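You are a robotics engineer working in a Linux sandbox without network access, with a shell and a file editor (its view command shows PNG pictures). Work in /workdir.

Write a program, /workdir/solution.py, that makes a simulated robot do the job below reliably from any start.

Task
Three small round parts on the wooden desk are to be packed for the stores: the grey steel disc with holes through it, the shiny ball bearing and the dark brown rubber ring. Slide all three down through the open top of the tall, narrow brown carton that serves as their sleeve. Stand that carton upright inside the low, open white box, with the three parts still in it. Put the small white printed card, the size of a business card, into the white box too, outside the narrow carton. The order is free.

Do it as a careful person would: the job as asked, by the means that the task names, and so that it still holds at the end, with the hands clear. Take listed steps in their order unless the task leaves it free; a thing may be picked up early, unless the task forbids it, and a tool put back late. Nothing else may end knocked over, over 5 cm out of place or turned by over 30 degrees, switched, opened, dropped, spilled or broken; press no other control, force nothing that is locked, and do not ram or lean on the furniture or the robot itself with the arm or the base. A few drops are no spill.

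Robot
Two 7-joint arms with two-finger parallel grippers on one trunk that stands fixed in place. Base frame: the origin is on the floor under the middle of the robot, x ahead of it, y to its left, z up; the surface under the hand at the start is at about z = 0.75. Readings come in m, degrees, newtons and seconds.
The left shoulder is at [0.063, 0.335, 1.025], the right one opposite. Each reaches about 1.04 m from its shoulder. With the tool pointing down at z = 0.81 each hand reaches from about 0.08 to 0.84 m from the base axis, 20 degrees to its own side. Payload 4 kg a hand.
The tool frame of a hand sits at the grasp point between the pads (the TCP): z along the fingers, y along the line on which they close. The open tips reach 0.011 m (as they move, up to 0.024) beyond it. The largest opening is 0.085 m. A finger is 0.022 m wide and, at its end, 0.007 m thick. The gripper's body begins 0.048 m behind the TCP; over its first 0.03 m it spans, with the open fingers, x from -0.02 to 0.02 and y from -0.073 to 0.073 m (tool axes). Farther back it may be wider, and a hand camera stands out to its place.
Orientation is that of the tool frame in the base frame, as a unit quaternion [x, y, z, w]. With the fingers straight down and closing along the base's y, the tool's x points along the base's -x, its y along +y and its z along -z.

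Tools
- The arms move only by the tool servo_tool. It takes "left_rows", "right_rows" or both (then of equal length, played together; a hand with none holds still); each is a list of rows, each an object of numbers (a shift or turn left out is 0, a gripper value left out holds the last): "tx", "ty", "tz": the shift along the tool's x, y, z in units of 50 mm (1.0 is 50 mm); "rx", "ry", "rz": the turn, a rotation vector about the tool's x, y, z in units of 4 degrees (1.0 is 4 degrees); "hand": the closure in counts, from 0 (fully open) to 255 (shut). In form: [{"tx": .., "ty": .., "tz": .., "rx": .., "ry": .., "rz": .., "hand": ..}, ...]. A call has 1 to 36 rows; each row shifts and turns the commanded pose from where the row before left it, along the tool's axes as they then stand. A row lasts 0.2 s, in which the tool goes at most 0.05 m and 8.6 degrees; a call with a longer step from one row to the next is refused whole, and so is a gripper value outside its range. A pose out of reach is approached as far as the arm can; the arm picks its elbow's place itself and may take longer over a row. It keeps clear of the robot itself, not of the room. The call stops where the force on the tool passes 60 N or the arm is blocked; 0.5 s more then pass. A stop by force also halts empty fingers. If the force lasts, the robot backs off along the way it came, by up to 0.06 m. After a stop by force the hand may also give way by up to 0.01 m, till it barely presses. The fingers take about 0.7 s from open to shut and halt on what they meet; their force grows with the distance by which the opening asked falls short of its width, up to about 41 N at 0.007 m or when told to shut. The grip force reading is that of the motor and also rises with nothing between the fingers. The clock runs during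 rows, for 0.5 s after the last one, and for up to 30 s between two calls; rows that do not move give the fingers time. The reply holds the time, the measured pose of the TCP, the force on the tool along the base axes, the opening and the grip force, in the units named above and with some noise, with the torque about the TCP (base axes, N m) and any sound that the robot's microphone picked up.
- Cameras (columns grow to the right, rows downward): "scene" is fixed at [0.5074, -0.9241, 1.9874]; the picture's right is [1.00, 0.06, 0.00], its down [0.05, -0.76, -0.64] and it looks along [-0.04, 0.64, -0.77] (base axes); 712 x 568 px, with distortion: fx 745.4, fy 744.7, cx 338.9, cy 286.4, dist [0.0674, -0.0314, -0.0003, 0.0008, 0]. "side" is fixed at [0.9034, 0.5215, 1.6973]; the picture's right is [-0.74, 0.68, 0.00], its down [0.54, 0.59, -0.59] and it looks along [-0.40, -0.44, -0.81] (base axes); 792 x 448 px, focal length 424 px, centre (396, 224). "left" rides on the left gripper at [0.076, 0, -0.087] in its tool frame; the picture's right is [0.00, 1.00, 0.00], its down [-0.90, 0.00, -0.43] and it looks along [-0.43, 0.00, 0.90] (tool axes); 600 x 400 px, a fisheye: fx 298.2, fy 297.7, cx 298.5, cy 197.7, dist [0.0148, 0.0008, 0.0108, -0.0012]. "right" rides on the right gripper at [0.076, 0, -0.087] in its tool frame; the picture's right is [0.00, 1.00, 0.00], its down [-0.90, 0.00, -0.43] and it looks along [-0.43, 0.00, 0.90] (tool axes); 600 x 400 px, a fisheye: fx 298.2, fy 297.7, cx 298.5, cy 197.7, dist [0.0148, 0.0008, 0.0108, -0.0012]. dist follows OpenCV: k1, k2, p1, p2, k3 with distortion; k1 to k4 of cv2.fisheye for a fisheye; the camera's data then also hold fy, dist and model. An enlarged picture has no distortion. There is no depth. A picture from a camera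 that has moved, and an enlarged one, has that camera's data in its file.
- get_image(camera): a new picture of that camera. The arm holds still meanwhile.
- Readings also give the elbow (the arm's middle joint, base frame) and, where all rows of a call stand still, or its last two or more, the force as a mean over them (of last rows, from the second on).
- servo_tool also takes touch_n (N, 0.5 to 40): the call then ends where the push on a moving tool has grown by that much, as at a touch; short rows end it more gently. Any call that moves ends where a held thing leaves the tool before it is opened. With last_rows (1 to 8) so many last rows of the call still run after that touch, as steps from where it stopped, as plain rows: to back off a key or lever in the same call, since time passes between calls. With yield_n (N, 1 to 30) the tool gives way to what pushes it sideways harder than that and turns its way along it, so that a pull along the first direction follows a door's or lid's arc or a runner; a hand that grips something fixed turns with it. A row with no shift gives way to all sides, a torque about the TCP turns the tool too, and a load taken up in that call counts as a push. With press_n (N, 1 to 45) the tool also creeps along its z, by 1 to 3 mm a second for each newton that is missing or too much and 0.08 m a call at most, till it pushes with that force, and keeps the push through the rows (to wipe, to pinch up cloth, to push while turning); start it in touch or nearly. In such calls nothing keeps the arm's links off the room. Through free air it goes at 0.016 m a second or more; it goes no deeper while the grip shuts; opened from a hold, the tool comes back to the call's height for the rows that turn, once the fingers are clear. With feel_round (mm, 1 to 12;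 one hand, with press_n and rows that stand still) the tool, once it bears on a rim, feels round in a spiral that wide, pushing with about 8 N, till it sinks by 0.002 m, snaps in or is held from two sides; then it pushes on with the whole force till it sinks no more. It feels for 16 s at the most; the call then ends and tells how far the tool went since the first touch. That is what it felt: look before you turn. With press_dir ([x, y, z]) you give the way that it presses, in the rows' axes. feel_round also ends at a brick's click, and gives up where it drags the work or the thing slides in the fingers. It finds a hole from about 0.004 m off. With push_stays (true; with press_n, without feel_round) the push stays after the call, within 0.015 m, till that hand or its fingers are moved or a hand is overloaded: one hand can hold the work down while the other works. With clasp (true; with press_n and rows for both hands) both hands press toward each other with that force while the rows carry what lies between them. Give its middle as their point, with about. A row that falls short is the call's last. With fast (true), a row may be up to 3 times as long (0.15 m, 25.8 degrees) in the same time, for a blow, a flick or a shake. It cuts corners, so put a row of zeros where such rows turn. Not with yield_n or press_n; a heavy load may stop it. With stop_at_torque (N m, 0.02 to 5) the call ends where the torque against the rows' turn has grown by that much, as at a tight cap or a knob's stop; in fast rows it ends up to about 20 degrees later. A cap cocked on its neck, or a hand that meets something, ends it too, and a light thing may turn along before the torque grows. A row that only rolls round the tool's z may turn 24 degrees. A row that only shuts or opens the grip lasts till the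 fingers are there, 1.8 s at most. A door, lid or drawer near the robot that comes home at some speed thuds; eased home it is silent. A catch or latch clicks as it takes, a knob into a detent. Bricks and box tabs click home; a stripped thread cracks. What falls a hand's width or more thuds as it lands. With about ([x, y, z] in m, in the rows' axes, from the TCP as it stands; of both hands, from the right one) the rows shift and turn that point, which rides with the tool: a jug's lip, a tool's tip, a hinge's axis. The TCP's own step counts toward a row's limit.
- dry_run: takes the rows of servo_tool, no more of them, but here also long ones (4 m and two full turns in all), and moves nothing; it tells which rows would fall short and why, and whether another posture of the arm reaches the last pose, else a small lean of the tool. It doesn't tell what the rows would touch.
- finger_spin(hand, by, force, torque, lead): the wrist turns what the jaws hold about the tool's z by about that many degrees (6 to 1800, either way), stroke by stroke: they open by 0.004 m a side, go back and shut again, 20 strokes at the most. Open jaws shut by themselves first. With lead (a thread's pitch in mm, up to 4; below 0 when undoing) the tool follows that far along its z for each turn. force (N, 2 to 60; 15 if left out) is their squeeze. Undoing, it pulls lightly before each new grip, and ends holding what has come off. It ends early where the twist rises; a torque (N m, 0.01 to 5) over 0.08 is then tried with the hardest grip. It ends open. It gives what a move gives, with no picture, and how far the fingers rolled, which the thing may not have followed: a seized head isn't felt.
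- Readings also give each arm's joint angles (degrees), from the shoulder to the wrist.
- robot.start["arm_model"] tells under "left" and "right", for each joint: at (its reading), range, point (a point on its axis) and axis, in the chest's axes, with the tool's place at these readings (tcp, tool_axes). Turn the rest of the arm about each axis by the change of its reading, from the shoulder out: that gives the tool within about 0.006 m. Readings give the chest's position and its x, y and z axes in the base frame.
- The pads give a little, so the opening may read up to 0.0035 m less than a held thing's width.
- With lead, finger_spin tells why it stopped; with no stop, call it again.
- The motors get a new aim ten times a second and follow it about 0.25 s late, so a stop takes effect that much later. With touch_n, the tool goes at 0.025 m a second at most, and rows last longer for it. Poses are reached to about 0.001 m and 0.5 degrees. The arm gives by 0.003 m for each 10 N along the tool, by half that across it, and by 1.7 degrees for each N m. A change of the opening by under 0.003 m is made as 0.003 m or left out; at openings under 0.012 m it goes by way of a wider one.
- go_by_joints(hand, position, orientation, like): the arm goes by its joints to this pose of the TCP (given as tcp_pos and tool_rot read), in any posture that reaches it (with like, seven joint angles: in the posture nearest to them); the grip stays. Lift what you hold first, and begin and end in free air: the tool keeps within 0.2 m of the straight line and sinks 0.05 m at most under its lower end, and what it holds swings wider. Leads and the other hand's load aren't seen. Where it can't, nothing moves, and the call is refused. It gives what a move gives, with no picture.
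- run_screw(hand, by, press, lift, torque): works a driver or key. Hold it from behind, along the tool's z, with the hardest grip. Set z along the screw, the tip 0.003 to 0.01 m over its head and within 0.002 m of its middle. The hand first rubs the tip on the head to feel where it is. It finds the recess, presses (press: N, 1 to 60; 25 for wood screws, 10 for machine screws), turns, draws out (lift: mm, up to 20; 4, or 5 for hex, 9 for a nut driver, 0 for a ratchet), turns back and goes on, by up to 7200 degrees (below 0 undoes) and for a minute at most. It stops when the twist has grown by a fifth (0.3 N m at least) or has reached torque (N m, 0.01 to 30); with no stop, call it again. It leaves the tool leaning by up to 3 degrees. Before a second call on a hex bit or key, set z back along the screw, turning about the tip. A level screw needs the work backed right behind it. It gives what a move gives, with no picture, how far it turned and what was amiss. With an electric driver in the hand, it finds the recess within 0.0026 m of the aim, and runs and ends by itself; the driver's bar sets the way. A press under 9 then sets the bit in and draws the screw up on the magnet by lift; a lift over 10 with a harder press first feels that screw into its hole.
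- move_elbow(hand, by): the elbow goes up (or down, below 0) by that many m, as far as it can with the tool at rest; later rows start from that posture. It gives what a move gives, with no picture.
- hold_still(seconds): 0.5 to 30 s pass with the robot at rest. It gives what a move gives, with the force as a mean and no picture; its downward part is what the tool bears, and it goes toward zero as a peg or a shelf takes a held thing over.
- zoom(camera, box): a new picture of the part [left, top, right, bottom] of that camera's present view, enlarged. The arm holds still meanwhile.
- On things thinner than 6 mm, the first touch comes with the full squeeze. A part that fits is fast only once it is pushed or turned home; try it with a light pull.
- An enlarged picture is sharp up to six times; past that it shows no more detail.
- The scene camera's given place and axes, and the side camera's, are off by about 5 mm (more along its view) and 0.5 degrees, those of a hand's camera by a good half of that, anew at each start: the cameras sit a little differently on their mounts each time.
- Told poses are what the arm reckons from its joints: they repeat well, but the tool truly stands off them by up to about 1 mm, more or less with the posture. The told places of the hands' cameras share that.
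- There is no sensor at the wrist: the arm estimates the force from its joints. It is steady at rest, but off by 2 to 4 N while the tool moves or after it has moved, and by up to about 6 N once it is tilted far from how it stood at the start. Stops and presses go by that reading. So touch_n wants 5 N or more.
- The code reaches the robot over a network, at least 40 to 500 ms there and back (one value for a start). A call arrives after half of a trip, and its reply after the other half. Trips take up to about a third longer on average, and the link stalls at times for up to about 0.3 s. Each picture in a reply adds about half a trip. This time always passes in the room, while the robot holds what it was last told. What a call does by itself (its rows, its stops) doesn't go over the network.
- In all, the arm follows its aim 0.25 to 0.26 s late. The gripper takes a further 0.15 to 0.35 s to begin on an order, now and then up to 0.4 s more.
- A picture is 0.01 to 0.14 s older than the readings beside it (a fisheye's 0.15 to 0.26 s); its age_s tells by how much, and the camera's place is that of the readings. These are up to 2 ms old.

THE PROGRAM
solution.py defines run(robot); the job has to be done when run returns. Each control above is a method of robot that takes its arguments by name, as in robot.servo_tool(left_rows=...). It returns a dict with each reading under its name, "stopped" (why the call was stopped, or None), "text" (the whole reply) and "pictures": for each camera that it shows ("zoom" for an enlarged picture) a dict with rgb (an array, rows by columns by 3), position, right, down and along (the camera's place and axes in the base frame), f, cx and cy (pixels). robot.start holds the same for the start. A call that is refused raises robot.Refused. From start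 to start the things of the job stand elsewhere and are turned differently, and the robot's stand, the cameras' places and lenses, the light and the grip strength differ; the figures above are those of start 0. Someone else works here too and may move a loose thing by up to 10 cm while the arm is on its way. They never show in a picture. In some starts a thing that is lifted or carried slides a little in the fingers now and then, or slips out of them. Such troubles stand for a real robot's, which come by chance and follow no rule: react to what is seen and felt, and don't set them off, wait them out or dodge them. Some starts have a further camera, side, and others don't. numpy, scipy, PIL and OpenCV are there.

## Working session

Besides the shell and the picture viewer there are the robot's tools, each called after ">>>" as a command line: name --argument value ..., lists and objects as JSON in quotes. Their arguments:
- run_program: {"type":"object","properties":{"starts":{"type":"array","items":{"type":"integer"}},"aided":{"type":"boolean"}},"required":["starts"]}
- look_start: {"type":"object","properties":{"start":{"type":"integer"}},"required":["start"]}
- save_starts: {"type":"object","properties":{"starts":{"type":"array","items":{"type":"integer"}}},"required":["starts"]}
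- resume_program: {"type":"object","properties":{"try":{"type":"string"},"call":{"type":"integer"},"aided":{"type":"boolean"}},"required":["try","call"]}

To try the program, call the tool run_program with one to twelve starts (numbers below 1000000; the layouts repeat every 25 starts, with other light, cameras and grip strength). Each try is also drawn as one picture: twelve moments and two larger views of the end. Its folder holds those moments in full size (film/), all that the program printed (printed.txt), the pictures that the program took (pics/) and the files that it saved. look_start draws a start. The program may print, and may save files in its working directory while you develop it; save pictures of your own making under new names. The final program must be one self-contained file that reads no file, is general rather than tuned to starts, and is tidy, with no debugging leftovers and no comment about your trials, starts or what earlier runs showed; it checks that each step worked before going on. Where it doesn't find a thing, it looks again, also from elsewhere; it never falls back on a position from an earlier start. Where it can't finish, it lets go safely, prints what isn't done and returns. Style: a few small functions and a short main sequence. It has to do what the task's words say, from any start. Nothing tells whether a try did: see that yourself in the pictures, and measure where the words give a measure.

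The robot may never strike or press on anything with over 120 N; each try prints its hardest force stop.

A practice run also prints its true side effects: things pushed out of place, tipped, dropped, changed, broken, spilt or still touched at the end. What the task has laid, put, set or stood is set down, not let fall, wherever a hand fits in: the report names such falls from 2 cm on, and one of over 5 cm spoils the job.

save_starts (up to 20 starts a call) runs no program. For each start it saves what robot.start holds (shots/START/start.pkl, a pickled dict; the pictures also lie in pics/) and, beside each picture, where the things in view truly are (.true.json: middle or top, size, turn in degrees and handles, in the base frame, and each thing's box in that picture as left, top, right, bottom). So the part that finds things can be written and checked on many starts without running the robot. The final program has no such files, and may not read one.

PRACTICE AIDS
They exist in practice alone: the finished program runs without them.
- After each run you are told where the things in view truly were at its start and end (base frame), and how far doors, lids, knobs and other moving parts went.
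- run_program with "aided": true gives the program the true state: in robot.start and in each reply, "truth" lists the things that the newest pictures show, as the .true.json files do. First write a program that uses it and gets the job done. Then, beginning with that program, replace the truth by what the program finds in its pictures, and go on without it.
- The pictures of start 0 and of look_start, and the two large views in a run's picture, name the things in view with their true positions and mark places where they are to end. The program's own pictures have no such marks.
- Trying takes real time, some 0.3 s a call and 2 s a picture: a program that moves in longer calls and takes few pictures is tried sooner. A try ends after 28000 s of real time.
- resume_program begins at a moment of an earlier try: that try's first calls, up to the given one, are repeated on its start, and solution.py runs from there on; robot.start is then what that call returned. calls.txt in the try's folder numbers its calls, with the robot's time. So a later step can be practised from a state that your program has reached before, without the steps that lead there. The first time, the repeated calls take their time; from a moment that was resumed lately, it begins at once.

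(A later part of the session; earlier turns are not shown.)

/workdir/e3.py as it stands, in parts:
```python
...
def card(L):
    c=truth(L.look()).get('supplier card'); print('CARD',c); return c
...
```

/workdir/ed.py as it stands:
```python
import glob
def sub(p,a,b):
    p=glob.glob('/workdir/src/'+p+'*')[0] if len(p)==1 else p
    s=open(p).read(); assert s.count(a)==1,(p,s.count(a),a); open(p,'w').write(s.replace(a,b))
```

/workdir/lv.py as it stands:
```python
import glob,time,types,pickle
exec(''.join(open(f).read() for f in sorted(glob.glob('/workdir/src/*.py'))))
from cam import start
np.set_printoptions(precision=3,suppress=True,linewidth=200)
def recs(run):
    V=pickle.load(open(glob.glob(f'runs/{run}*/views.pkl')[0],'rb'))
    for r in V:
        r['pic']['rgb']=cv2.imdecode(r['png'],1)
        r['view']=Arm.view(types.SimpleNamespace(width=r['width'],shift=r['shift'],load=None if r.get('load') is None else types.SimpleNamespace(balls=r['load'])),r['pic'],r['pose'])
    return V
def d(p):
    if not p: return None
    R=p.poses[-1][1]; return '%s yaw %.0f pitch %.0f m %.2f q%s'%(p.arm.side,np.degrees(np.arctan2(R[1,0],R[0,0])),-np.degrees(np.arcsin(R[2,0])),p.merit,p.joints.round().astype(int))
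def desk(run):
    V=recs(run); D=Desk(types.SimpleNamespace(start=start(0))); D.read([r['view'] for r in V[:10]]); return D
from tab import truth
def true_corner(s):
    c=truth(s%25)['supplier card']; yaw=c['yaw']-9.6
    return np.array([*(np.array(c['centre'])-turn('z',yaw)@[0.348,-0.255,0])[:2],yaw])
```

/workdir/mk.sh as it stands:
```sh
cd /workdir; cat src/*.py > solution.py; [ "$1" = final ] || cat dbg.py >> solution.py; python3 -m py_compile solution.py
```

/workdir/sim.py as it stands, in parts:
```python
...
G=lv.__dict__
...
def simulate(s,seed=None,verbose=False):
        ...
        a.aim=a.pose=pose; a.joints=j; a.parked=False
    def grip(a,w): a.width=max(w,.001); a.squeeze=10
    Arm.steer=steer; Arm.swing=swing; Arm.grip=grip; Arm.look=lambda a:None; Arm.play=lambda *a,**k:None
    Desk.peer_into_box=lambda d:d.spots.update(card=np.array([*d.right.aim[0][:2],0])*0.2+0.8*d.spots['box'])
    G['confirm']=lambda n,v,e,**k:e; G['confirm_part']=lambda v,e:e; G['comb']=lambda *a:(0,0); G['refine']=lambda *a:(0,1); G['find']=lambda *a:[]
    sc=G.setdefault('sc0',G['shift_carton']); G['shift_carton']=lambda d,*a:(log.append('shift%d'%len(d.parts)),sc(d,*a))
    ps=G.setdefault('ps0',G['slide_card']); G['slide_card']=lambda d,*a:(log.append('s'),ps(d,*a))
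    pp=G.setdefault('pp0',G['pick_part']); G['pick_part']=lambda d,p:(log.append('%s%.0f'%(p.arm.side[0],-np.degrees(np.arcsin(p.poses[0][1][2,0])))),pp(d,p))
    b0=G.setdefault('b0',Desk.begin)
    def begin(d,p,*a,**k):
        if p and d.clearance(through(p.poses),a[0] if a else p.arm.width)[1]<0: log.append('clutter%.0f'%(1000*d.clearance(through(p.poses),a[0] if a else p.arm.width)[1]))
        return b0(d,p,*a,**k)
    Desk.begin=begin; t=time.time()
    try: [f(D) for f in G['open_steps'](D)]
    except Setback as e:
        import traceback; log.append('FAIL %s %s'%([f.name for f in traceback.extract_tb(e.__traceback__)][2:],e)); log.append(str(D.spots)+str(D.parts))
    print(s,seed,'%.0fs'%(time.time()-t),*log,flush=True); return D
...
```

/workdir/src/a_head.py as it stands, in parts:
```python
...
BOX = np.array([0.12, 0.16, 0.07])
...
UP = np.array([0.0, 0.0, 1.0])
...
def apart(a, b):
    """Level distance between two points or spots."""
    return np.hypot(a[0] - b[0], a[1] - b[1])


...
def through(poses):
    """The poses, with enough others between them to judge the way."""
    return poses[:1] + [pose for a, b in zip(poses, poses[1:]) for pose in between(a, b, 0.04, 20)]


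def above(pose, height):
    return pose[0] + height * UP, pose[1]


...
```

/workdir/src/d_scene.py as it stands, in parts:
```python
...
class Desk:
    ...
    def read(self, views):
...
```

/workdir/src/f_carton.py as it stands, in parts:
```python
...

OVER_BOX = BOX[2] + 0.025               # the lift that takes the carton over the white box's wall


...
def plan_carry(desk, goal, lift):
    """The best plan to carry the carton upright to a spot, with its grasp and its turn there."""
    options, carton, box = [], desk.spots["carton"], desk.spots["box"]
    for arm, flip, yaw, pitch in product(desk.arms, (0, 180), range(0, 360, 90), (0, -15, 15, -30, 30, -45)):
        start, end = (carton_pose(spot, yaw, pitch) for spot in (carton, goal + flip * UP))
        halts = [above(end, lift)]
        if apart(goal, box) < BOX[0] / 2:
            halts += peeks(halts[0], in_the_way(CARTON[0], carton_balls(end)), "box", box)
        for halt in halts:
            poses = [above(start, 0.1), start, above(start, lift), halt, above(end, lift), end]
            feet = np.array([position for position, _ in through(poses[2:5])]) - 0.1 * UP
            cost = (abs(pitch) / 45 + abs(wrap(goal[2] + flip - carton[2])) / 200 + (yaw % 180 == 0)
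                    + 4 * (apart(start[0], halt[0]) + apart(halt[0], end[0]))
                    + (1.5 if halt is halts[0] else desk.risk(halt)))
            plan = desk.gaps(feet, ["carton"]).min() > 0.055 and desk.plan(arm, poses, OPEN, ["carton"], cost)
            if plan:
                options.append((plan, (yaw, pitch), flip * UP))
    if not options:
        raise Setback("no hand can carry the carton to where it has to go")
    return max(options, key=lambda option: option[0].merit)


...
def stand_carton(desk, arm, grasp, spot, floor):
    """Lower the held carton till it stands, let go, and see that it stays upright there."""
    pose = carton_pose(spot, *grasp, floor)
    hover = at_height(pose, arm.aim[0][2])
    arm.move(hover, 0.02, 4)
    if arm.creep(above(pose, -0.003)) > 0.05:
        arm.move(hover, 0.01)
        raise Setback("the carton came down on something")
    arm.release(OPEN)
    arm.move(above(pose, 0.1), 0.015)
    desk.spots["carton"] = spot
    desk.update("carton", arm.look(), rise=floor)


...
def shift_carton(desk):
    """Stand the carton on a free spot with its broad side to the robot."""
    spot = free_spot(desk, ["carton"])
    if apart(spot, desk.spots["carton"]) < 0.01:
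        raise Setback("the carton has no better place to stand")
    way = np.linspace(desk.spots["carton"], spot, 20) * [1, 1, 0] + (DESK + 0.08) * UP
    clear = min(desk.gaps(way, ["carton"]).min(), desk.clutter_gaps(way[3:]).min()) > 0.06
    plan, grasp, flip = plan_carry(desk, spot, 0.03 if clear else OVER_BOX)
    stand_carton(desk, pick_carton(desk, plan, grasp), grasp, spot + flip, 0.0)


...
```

View /workdir/v/a.jpg

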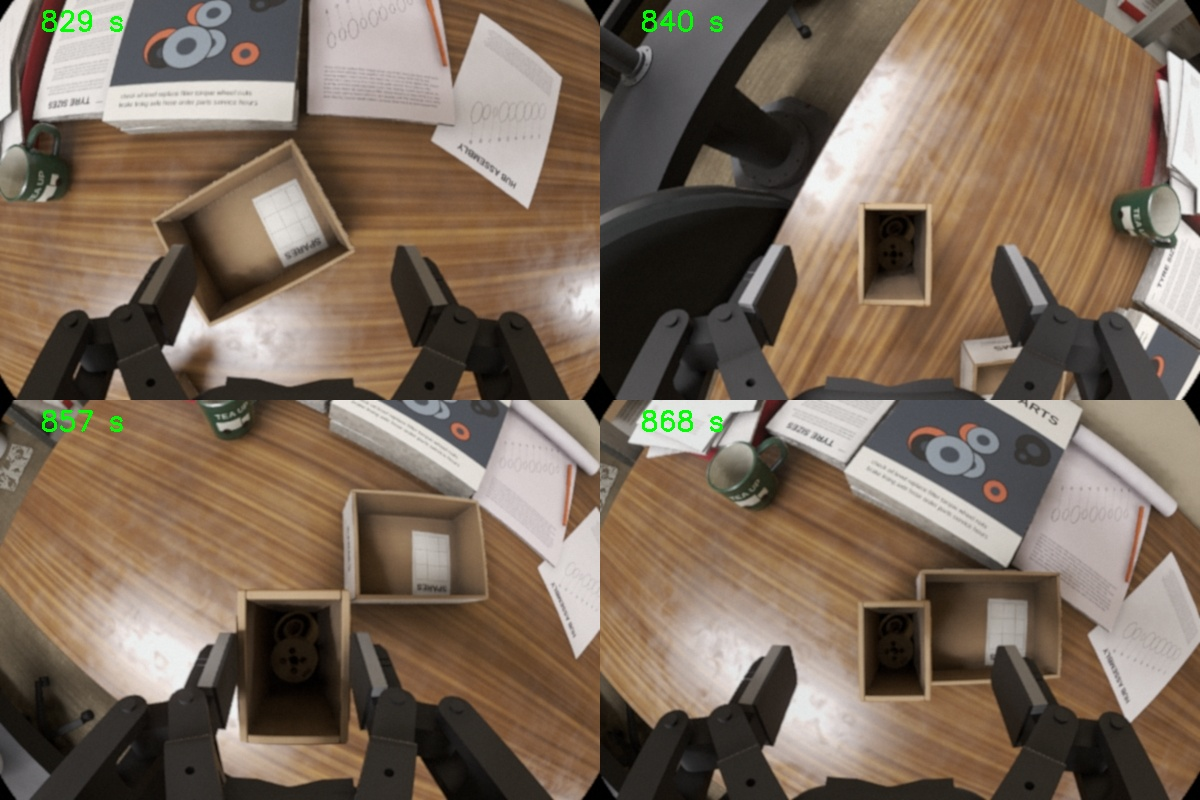

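```bash
cd /workdir && python3 - <<'E'
from ed import sub
sub('f','''OVER_BOX = BOX[2] + 0.025               # the lift that takes the carton over the white box's wall
''','''SAG = 0.042                             # how far the carton can slide down between the pads
OVER_DESK = SAG + 0.018                 # lifts that clear the desk and the white box even then
OVER_BOX = OVER_DESK + BOX[2]
''')
sub('f','through(poses[2:5])]) - 0.1 * UP','through(poses[2:5])]) - (0.1 + SAG) * UP')
sub('f','0.03 if clear else OVER_BOX','OVER_DESK if clear else OVER_BOX')
sub('f','above(pose, -0.003)) > 0.05:','above(pose, -0.003)) > SAG + 0.008:')
s=open('sim.py').read()
if 'nopeek' not in s:
    s=s.replace("    b0=G.setdefault(","    pc=G.setdefault('pc0',G['pick_carton']); G['pick_carton']=lambda d,p,g:(log.append('c%d%s'%(g[1],'nopeek' if apart(p.poses[3][0],p.poses[4][0])<.01 and apart(p.poses[4][0],d.spots['box'])<.06 else '')),pc(d,p,g))[1]\n    b0=G.setdefault(")
    open('sim.py','w').write(s)
E
(timeout 560 python3 sim.py n 1 > v/sim_a.txt 2>&1 &) ; timeout 560 python3 sim.py 2 3 > v/sim_b.txt 2>&1; sleep 10; grep None v/sim_a.txt | cut -c1-110; wc -l v/sim_[ab].txt; grep -h "FAIL\|Error" v/sim_[ab].txt | cut -c1-330; grep -c nopeek v/sim_[ab].txt
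```

```text
0 None 5s r10 r10 r30 s s s c-45nopeek
1 None 5s l10 r10 shift1 c-30 l20 swing-part s s s c-30
2 None 7s r10 r10 r20 s s s c0
3 None 5s l20 l20 shift1 c30 l20 swing-part s s s c-15
4 None 6s l10 l10 l10 s s s c-15
5 None 5s r10 r10 r30 swing-part s s s c-15
6 None 5s l10 l30 swing-part l-0 s s s c15
7 None 5s l10 r-0 l-10 s s s swing-card c-15
8 None 6s l10 l10 l30 s s s c0
9 None 5s l10 swing-part l10 swing-part shift1 c-30 r10 swing-part s s s c-15
10 None 4s l20 swing-part r10 r30 clutter-5 s s s c-15
11 None 7s l10 l10 l-0 s s s c0
12 None 4s r20 r20 r10 s s s c-30
13 None 4s r20 r20 l10 swing-part s s s c-15
14 None 5s l10 r10 swing-part l10 s s s c-30
15 None 6s l10 l10 r-10 s s s c-15
16 None 6s r10 l10 r10 s s s c-15
17 None 5s r10 swing-part r30 l20 s s s c-30
18 None 3s l-0 l-10 l30 swing-part s s s swing-card c-15
19 None 3s r10 swing-part r20 swing-part r10 s s s swing-card c-30nopeek
20 None 5s l10 l10 l30 swing-part s s s c0
21 None 6s shift3 c-45 UNREACH l10 l20 r10 s s s c-30nopeek
22 None 6s r10 swing-part l-0 swing-part shift1 c-15 r20 swing-part s s s c-30
23 None 5s l10 l10 r30 swing-part s s s c-30
24 None 5s l20 swing-part l20 r10 s s s c-15
  50 v/sim_a.txt
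  50 v/sim_b.txt
 100 total
v/sim_a.txt:5
v/sim_b.txt:5
```

```bash
cd /workdir && python3 - <<'E'
import glob,re,numpy as np
for f in sorted(glob.glob('runs/0[12]*/log.txt')):
    if f[5:8] in ('020','021','022') or f[5:8]<'014': continue
    T=open(f).read()
    for key,side,ref in (('> hand_over','left',None),('> lay_card','right',[-8,0,31.5])):
        for seg in T.split(key)[1:]:
            seg=re.split(r'> \w|SETBACK|w 0.01[34]',seg)[0]
            P=np.array([[float(x) for x in p.split()] for p in re.findall(r'TRUTH supplier card.*in %s tool \[(.*)\]'%side,seg)])
            if len(P) and np.abs(np.abs(P)-np.abs(ref or [9,0,46.5])).max()>5: print(f[5:-8],side,P[np.abs(np.abs(P)-np.abs(ref or [9,0,46.5])).max(1).argmax()])
    for seg in T.split('> insert_part')[1:]:
        seg=re.split(r'> \w|SETBACK|w 0.05[12]',seg)[0]
        P=np.array([[float(x) for x in p.split()] for p in re.findall(r'TRUTH (?:thr|ball).*tool \[(.*)\]',seg)]).reshape(-1,3); P=P[np.abs(P).max(1)<45]
        if len(P) and np.ptp(P,axis=0).max()>4: print(f[5:-8],'steel',P[0],P[-1])
E
bash mk.sh
```

```text
014_start55 steel [ 0.1 -1.1 19.7] [-4.5 -0.2 23.1]
023_start68 steel [-0.4  0.7 16.3] [-3.6  0.1 20.1]
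024_start104 steel [ 2.1 -1.  18.8] [-2.7 -0.7 21. ]
024_start104 steel [ 2.2 -0.9 19.5] [ 1.5 -1.3 22.7]
026_start110 steel [ 3.9 -0.4 19.6] [ 2.2 -0.3 24. ]
```

>>> run_program --starts '[1010,1005,1003,1001,1012,1013,1014,1015,1016,1019,1021,1025]' --aided true

```text
start 1010: the program ran to its end; ended at 942 s after 552 calls; force stops 0; side effects: bench seal was dropped, not set down; picture: runs/030_start1010/film.png
truly, at the start (base frame, m): threading die middle [0.452, -0.075, 0.757], turned -11.0 degrees; narrow carton middle [0.538, -0.038, 0.835], turned -147.0 degrees; ball bearing middle [0.484, -0.202, 0.756], turned -50.0 degrees; oil seal middle [0.764, 0.001, 0.754], turned 138.0 degrees; small white box top [0.77, -0.171, 0.754], turned -151.0 degrees; supplier card middle [0.754, 0.213, 0.75], turned 9.0 degrees; small white box middle [0.77, -0.171, 0.785], turned -151.0 degrees
truly, at the end (base frame, m): threading die middle [0.733, -0.155, 0.776], turned -62.0 degrees; narrow carton middle [0.753, -0.141, 0.839], turned -61.0 degrees; ball bearing middle [0.762, -0.136, 0.78], turned -36.0 degrees; oil seal middle [0.761, -0.137, 0.762], turned 15.0 degrees; small white box top [0.77, -0.171, 0.754], turned -151.0 degrees; supplier card middle [0.778, -0.205, 0.754], turned -62.0 degrees; small white box middle [0.77, -0.171, 0.785], turned -151.0 degrees; parts catalogue middle [1.038, -0.111, 0.791], turned -94.0 degrees
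truly, parts that move: far pedestal top drawer slides from 0 (shut) to 400 (open) mm: 20 at the start, 20 to 20 on the way, 20 at the end; desk chair seat turns from -170 (shut) to 170 (open) degrees: -0 at the start, -0 to -0 on the way, -0 at the end
Looking again: the part is not in the left hand
Looking again: the carton is not where it was expected
Not done: the three parts are not all in the carton

start 1005: the program ran to its end; ended at 483 s after 264 calls; force stops 0; side effects: none; picture: runs/030_start1005/film.png
truly, at the start (base frame, m): threading die middle [0.611, -0.206, 0.757], turned -133.0 degrees; narrow carton middle [0.718, -0.035, 0.835], turned -25.0 degrees; ball bearing middle [0.801, -0.1, 0.756], turned -159.0 degrees; oil seal middle [0.615, -0.065, 0.754], turned -75.0 degrees; small white box top [0.598, -0.346, 0.754], turned 154.0 degrees; supplier card middle [0.79, 0.09, 0.75], turned 5.0 degrees; small white box middle [0.598, -0.346, 0.785], turned 154.0 degrees
truly, at the end (base frame, m): threading die middle [0.587, -0.369, 0.787], turned -166.0 degrees; narrow carton middle [0.584, -0.375, 0.839], turned -115.0 degrees; ball bearing middle [0.58, -0.384, 0.822], turned 167.0 degrees; oil seal middle [0.584, -0.375, 0.772], turned -66.0 degrees; small white box top [0.598, -0.346, 0.754], turned 154.0 degrees; supplier card middle [0.612, -0.308, 0.754], turned 65.0 degrees; small white box middle [0.598, -0.346, 0.785], turned 154.0 degrees
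truly, parts that move: far pedestal top drawer slides from 0 (shut) to 400 (open) mm: 20 at the start, 20 to 20 on the way, 20 at the end; desk chair seat turns from -170 (shut) to 170 (open) degrees: -0 at the start, -0 to -0 on the way, -0 at the end
Done.

start 1003: the program ran to its end; ended at 727 s after 380 calls; force stops 1, the hardest at 60 N; side effects: none; picture: runs/030_start1003/film.png
truly, at the start (base frame, m): threading die middle [0.816, 0.118, 0.757], turned -179.0 degrees; narrow carton middle [0.753, 0.078, 0.835], turned -160.0 degrees; ball bearing middle [0.665, -0.024, 0.756], turned 18.0 degrees; oil seal middle [0.775, 0.203, 0.754], turned -172.0 degrees; small white box top [0.674, -0.212, 0.754], turned -103.0 degrees; supplier card middle [0.782, 0.286, 0.75], turned 14.0 degrees; small white box middle [0.674, -0.212, 0.785], turned -103.0 degrees
truly, at the end (base frame, m): threading die middle [0.641, -0.197, 0.796], turned 20.0 degrees; narrow carton middle [0.64, -0.204, 0.839], turned 168.0 degrees; ball bearing middle [0.64, -0.204, 0.782], turned -134.0 degrees; oil seal middle [0.64, -0.206, 0.771], turned 5.0 degrees; small white box top [0.674, -0.212, 0.754], turned -103.0 degrees; supplier card middle [0.71, -0.212, 0.754], turned -13.0 degrees; small white box middle [0.674, -0.212, 0.785], turned -103.0 degrees
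truly, parts that move: far pedestal top drawer slides from 0 (shut) to 400 (open) mm: 20 at the start, 20 to 20 on the way, 20 at the end; desk chair seat turns from -170 (shut) to 170 (open) degrees: -0 at the start, -0 to -0 on the way, -0 at the end; far pedestal middle drawer slides from 0 (shut) to 400 (open) mm: 0 at the start, 0 to 0 on the way, 0 at the end
Looking again: the card is not where it was expected
Looking again: a part is not where it was expected
Done.

start 1001: the program ran to its end; ended at 610 s after 298 calls; force stops 0; side effects: none; picture: runs/030_start1001/film.png
truly, at the start (base frame, m): threading die middle [0.586, 0.064, 0.757], turned -35.0 degrees; narrow carton middle [0.723, 0.124, 0.835], turned 148.0 degrees; ball bearing middle [0.542, -0.017, 0.756], turned -112.0 degrees; oil seal middle [0.765, 0.044, 0.754], turned 172.0 degrees; small white box top [0.694, -0.107, 0.754], turned -122.0 degrees; supplier card middle [0.744, 0.322, 0.75], turned 13.0 degrees; small white box middle [0.694, -0.107, 0.785], turned -122.0 degrees
truly, at the end (base frame, m): threading die middle [0.664, -0.103, 0.801], turned 90.0 degrees; narrow carton middle [0.667, -0.091, 0.839], turned 149.0 degrees; ball bearing middle [0.66, -0.073, 0.777], turned 59.0 degrees; oil seal middle [0.659, -0.096, 0.811], turned 6.0 degrees; small white box top [0.694, -0.107, 0.754], turned -122.0 degrees; supplier card middle [0.72, -0.132, 0.754], turned -31.0 degrees; small white box middle [0.694, -0.107, 0.785], turned -122.0 degrees
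truly, parts that move: desk chair seat turns from -170 (shut) to 170 (open) degrees: -0 at the start, -0 to -0 on the way, -0 at the end; far pedestal top drawer slides from 0 (shut) to 400 (open) mm: 20 at the start, 20 to 20 on the way, 20 at the end
Done.

start 1012: the program ran to its end; ended at 525 s after 279 calls; force stops 0; side effects: none; picture: runs/030_start1012/film.png
truly, at the start (base frame, m): threading die middle [0.417, 0.162, 0.757], turned 127.0 degrees; narrow carton middle [0.542, 0.225, 0.835], turned 177.0 degrees; ball bearing middle [0.555, -0.098, 0.756], turned 73.0 degrees; oil seal middle [0.677, -0.04, 0.754], turned -85.0 degrees; small white box top [0.521, -0.26, 0.754], turned -155.0 degrees; supplier card middle [0.707, 0.289, 0.75], turned 8.0 degrees; small white box middle [0.521, -0.26, 0.785], turned -155.0 degrees
truly, at the end (base frame, m): threading die middle [0.517, -0.225, 0.796], turned -27.0 degrees; narrow carton middle [0.508, -0.231, 0.839], turned 115.0 degrees; ball bearing middle [0.511, -0.229, 0.782], turned 108.0 degrees; oil seal middle [0.506, -0.231, 0.771], turned 11.0 degrees; small white box top [0.521, -0.26, 0.754], turned -155.0 degrees; supplier card middle [0.527, -0.294, 0.754], turned -65.0 degrees; small white box middle [0.521, -0.26, 0.785], turned -155.0 degrees
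truly, parts that move: desk chair seat turns from -170 (shut) to 170 (open) degrees: -0 at the start, -0 to -0 on the way, -0 at the end; far pedestal top drawer slides from 0 (shut) to 400 (open) mm: 20 at the start, 20 to 20 on the way, 20 at the end
Done.

start 1013: the program ran to its end; ended at 554 s after 282 calls; force stops 0; side effects: none; picture: runs/030_start1013/film.png
truly, at the start (base frame, m): threading die middle [0.448, -0.02, 0.757], turned 123.0 degrees; narrow carton middle [0.532, 0.055, 0.835], turned -25.0 degrees; ball bearing middle [0.703, -0.113, 0.756], turned 32.0 degrees; oil seal middle [0.595, 0.226, 0.754], turned 2.0 degrees; small white box top [0.515, -0.283, 0.754], turned 171.0 degrees; supplier card middle [0.698, 0.297, 0.75], turned 12.0 degrees; small white box middle [0.515, -0.283, 0.785], turned 171.0 degrees
truly, at the end (base frame, m): threading die middle [0.519, -0.314, 0.776], turned -5.0 degrees; narrow carton middle [0.508, -0.314, 0.839], turned -98.0 degrees; ball bearing middle [0.51, -0.299, 0.777], turned -7.0 degrees; oil seal middle [0.497, -0.313, 0.791], turned -83.0 degrees; small white box top [0.515, -0.283, 0.754], turned 171.0 degrees; supplier card middle [0.515, -0.248, 0.754], turned 83.0 degrees; small white box middle [0.515, -0.283, 0.785], turned 171.0 degrees
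truly, parts that move: desk chair seat turns from -170 (shut) to 170 (open) degrees: -0 at the start, -0 to -0 on the way, -0 at the end; far pedestal top drawer slides from 0 (shut) to 400 (open) mm: 20 at the start, 20 to 20 on the way, 20 at the end
Done.

start 1014: the program ran to its end; ended at 577 s after 266 calls; force stops 0; side effects: none; picture: runs/030_start1014/film.png
truly, at the start (base frame, m): threading die middle [0.588, 0.088, 0.757], turned 46.0 degrees; narrow carton middle [0.693, -0.011, 0.835], turned -93.0 degrees; ball bearing middle [0.728, -0.2, 0.756], turned -44.0 degrees; oil seal middle [0.596, -0.129, 0.754], turned 116.0 degrees; small white box top [0.669, -0.399, 0.754], turned -69.0 degrees; supplier card middle [0.794, 0.232, 0.75], turned 11.0 degrees; small white box middle [0.669, -0.399, 0.785], turned -69.0 degrees
truly, at the end (base frame, m): threading die middle [0.644, -0.408, 0.776], turned 116.0 degrees; narrow carton middle [0.637, -0.409, 0.839], turned -159.0 degrees; ball bearing middle [0.619, -0.404, 0.778], turned -69.0 degrees; oil seal middle [0.645, -0.406, 0.816], turned -65.0 degrees; small white box top [0.67, -0.399, 0.754], turned -69.0 degrees; supplier card middle [0.701, -0.377, 0.754], turned 21.0 degrees; small white box middle [0.67, -0.399, 0.785], turned -69.0 degrees
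truly, parts that move: far pedestal top drawer slides from 0 (shut) to 400 (open) mm: 20 at the start, 20 to 20 on the way, 20 at the end; desk chair seat turns from -170 (shut) to 170 (open) degrees: -0 at the start, -0 to -0 on the way, -0 at the end
Done.

start 1015: the program ran to its end; ended at 622 s after 293 calls; force stops 0; side effects: none; picture: runs/030_start1015/film.png
truly, at the start (base frame, m): threading die middle [0.511, 0.153, 0.757], turned 48.0 degrees; narrow carton middle [0.643, 0.068, 0.835], turned -125.0 degrees; ball bearing middle [0.53, 0.017, 0.756], turned 43.0 degrees; oil seal middle [0.674, -0.053, 0.754], turned 43.0 degrees; small white box top [0.535, -0.276, 0.754], turned -2.0 degrees; supplier card middle [0.774, 0.223, 0.75], turned 7.0 degrees; small white box middle [0.535, -0.276, 0.785], turned -2.0 degrees
truly, at the end (base frame, m): threading die middle [0.519, -0.315, 0.776], turned -2.0 degrees; narrow carton middle [0.531, -0.308, 0.839], turned -92.0 degrees; ball bearing middle [0.522, -0.293, 0.778], turned 177.0 degrees; oil seal middle [0.54, -0.308, 0.802], turned 129.0 degrees; small white box top [0.535, -0.276, 0.754], turned -2.0 degrees; supplier card middle [0.531, -0.239, 0.754], turned 88.0 degrees; small white box middle [0.535, -0.276, 0.785], turned -2.0 degrees
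truly, parts that move: far pedestal top drawer slides from 0 (shut) to 400 (open) mm: 20 at the start, 20 to 20 on the way, 20 at the end; desk chair seat turns from -170 (shut) to 170 (open) degrees: -0 at the start, -0 to -0 on the way, -0 at the end
Done.

start 1016: the program ran to its end; ended at 562 s after 271 calls; force stops 0; side effects: none; picture: runs/030_start1016/film.png
truly, at the start (base frame, m): threading die middle [0.471, 0.126, 0.757], turned 40.0 degrees; narrow carton middle [0.633, 0.056, 0.835], turned 76.0 degrees; ball bearing middle [0.56, -0.04, 0.756], turned 164.0 degrees; oil seal middle [0.586, -0.262, 0.754], turned 43.0 degrees; small white box top [0.432, -0.129, 0.754], turned -176.0 degrees; supplier card middle [0.743, 0.235, 0.75], turned 6.0 degrees; small white box middle [0.432, -0.129, 0.785], turned -176.0 degrees
truly, at the end (base frame, m): threading die middle [0.426, -0.147, 0.776], turned 5.0 degrees; narrow carton middle [0.437, -0.159, 0.839], turned 94.0 degrees; ball bearing middle [0.46, -0.159, 0.777], turned 95.0 degrees; oil seal middle [0.43, -0.17, 0.78], turned -14.0 degrees; small white box top [0.432, -0.129, 0.754], turned -176.0 degrees; supplier card middle [0.424, -0.092, 0.754], turned 94.0 degrees; small white box middle [0.432, -0.129, 0.785], turned -176.0 degrees
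truly, parts that move: desk chair seat turns from -170 (shut) to 170 (open) degrees: -0 at the start, -0 to -0 on the way, -0 at the end; far pedestal top drawer slides from 0 (shut) to 400 (open) mm: 20 at the start, 20 to 20 on the way, 20 at the end
Done.

start 1019: the program ran to its end; ended at 545 s after 268 calls; force stops 0; side effects: none; picture: runs/030_start1019/film.png
truly, at the start (base frame, m): threading die middle [0.679, 0.004, 0.757], turned 72.0 degrees; narrow carton middle [0.796, 0.038, 0.835], turned -120.0 degrees; ball bearing middle [0.566, -0.061, 0.756], turned -131.0 degrees; oil seal middle [0.806, -0.113, 0.754], turned -12.0 degrees; small white box top [0.601, -0.239, 0.754], turned -26.0 degrees; supplier card middle [0.776, 0.263, 0.75], turned 10.0 degrees; small white box middle [0.601, -0.239, 0.785], turned -26.0 degrees
truly, at the end (base frame, m): threading die middle [0.576, -0.257, 0.8], turned -18.0 degrees; narrow carton middle [0.585, -0.267, 0.839], turned -117.0 degrees; ball bearing middle [0.589, -0.286, 0.777], turned -27.0 degrees; oil seal middle [0.576, -0.266, 0.811], turned -51.0 degrees; small white box top [0.601, -0.239, 0.754], turned -26.0 degrees; supplier card middle [0.614, -0.204, 0.754], turned 64.0 degrees; small white box middle [0.601, -0.239, 0.785], turned -26.0 degrees
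truly, parts that move: desk chair seat turns from -170 (shut) to 170 (open) degrees: -0 at the start, -0 to -0 on the way, -0 at the end; far pedestal top drawer slides from 0 (shut) to 400 (open) mm: 20 at the start, 20 to 20 on the way, 20 at the end
Done.

start 1021: the program ran to its end; ended at 591 s after 280 calls; force stops 0; side effects: none; picture: runs/030_start1021/film.png
truly, at the start (base frame, m): threading die middle [0.591, 0.064, 0.757], turned -113.0 degrees; narrow carton middle [0.473, 0.16, 0.835], turned -179.0 degrees; ball bearing middle [0.696, 0.093, 0.756], turned -131.0 degrees; oil seal middle [0.715, -0.241, 0.754], turned -83.0 degrees; small white box top [0.554, -0.198, 0.754], turned -89.0 degrees; supplier card middle [0.724, 0.236, 0.75], turned 12.0 degrees; small white box middle [0.554, -0.198, 0.785], turned -89.0 degrees
truly, at the end (base frame, m): threading die middle [0.518, -0.185, 0.776], turned -78.0 degrees; narrow carton middle [0.521, -0.197, 0.839], turned -178.0 degrees; ball bearing middle [0.523, -0.22, 0.777], turned -180.0 degrees; oil seal middle [0.521, -0.201, 0.813], turned 96.0 degrees; small white box top [0.555, -0.198, 0.754], turned -89.0 degrees; supplier card middle [0.595, -0.206, 0.754], turned 1.0 degrees; small white box middle [0.555, -0.198, 0.785], turned -89.0 degrees
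truly, parts that move: far pedestal top drawer slides from 0 (shut) to 400 (open) mm: 20 at the start, 20 to 20 on the way, 20 at the end; desk chair seat turns from -170 (shut) to 170 (open) degrees: -0 at the start, -0 to -0 on the way, -0 at the end
Done.

start 1025: the program ran to its end; ended at 623 s after 288 calls; force stops 0; side effects: none; picture: runs/030_start1025/film.png
truly, at the start (base frame, m): threading die middle [0.407, 0.264, 0.757], turned -137.0 degrees; narrow carton middle [0.61, 0.223, 0.835], turned -179.0 degrees; ball bearing middle [0.589, -0.038, 0.756], turned -138.0 degrees; oil seal middle [0.465, 0.139, 0.754], turned -143.0 degrees; small white box top [0.611, -0.322, 0.754], turned -116.0 degrees; supplier card middle [0.695, 0.33, 0.75], turned 9.0 degrees; small white box middle [0.611, -0.322, 0.785], turned -116.0 degrees
truly, at the end (base frame, m): threading die middle [0.578, -0.318, 0.805], turned 122.0 degrees; narrow carton middle [0.58, -0.307, 0.839], turned 154.0 degrees; ball bearing middle [0.587, -0.304, 0.777], turned 7.0 degrees; oil seal middle [0.57, -0.291, 0.779], turned -117.0 degrees; small white box top [0.611, -0.322, 0.754], turned -116.0 degrees; supplier card middle [0.64, -0.343, 0.754], turned -25.0 degrees; small white box middle [0.611, -0.322, 0.785], turned -116.0 degrees
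truly, parts that move: desk chair seat turns from -170 (shut) to 170 (open) degrees: -0 at the start, -0 to -0 on the way, -0 at the end; far pedestal top drawer slides from 0 (shut) to 400 (open) mm: 20 at the start, 20 to 20 on the way, 20 at the end
Done.
```

```bash
cd /workdir && ls && grep -n STOPPED runs/030_start1003/log.txt; cat runs/030_start1003/printed.txt; cat runs/030_start1010/printed.txt; cat lg.sh
```

```text
__pycache__
base.py
cam.py
dbg.py
e1.py
e2.py
e3.py
e4.py
e5.py
ed.py
final_v1.py
inj.py
kin.py
lg.sh
lv.py
miss.py
mk.sh
mont.py
p1.py
pics
runs
shots
sim.py
slides.py
solution.py
src
src_v1
start0
t1.py
t10.py
t11.py
t12.py
t13.py
t14.py
t15.py
t16.py
t17.py
t18.py
t19.py
t2.py
t20.py
t21.py
t22.py
t23.py
t24.py
t25.py
t26.py
t27.py
t28.py
t29.py
t3.py
t30.py
t4.py
t5.py
t6.py
t7.py
t8.py
t9.py
tab.py
v
x1.py
x2.py
x3.py
167:[143 265s] STOPPED stopped in row 3 (left hand): the force on the tool passed its limit at 60 N (the readings are from after the stop); the commanded pose is now the mea
Looking again: the card is not where it was expected
Looking again: a part is not where it was expected
Done.
Looking again: the part is not in the left hand
Looking again: the carton is not where it was expected
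Not done: the three parts are not all in the carton
# usage: lg.sh run [from-call] [all]
for d in runs/$1*; do echo "== $d"; if [ -n "$3" ]; then cat $d/log.txt; else grep -v "\]    \. " $d/log.txt; fi | grep "^\[" | awk -v n=${2:-0} -v m=${4:-9999} '{k=substr($1,2)+0} k>=n && k<=m' | cut -c1-190; done
```

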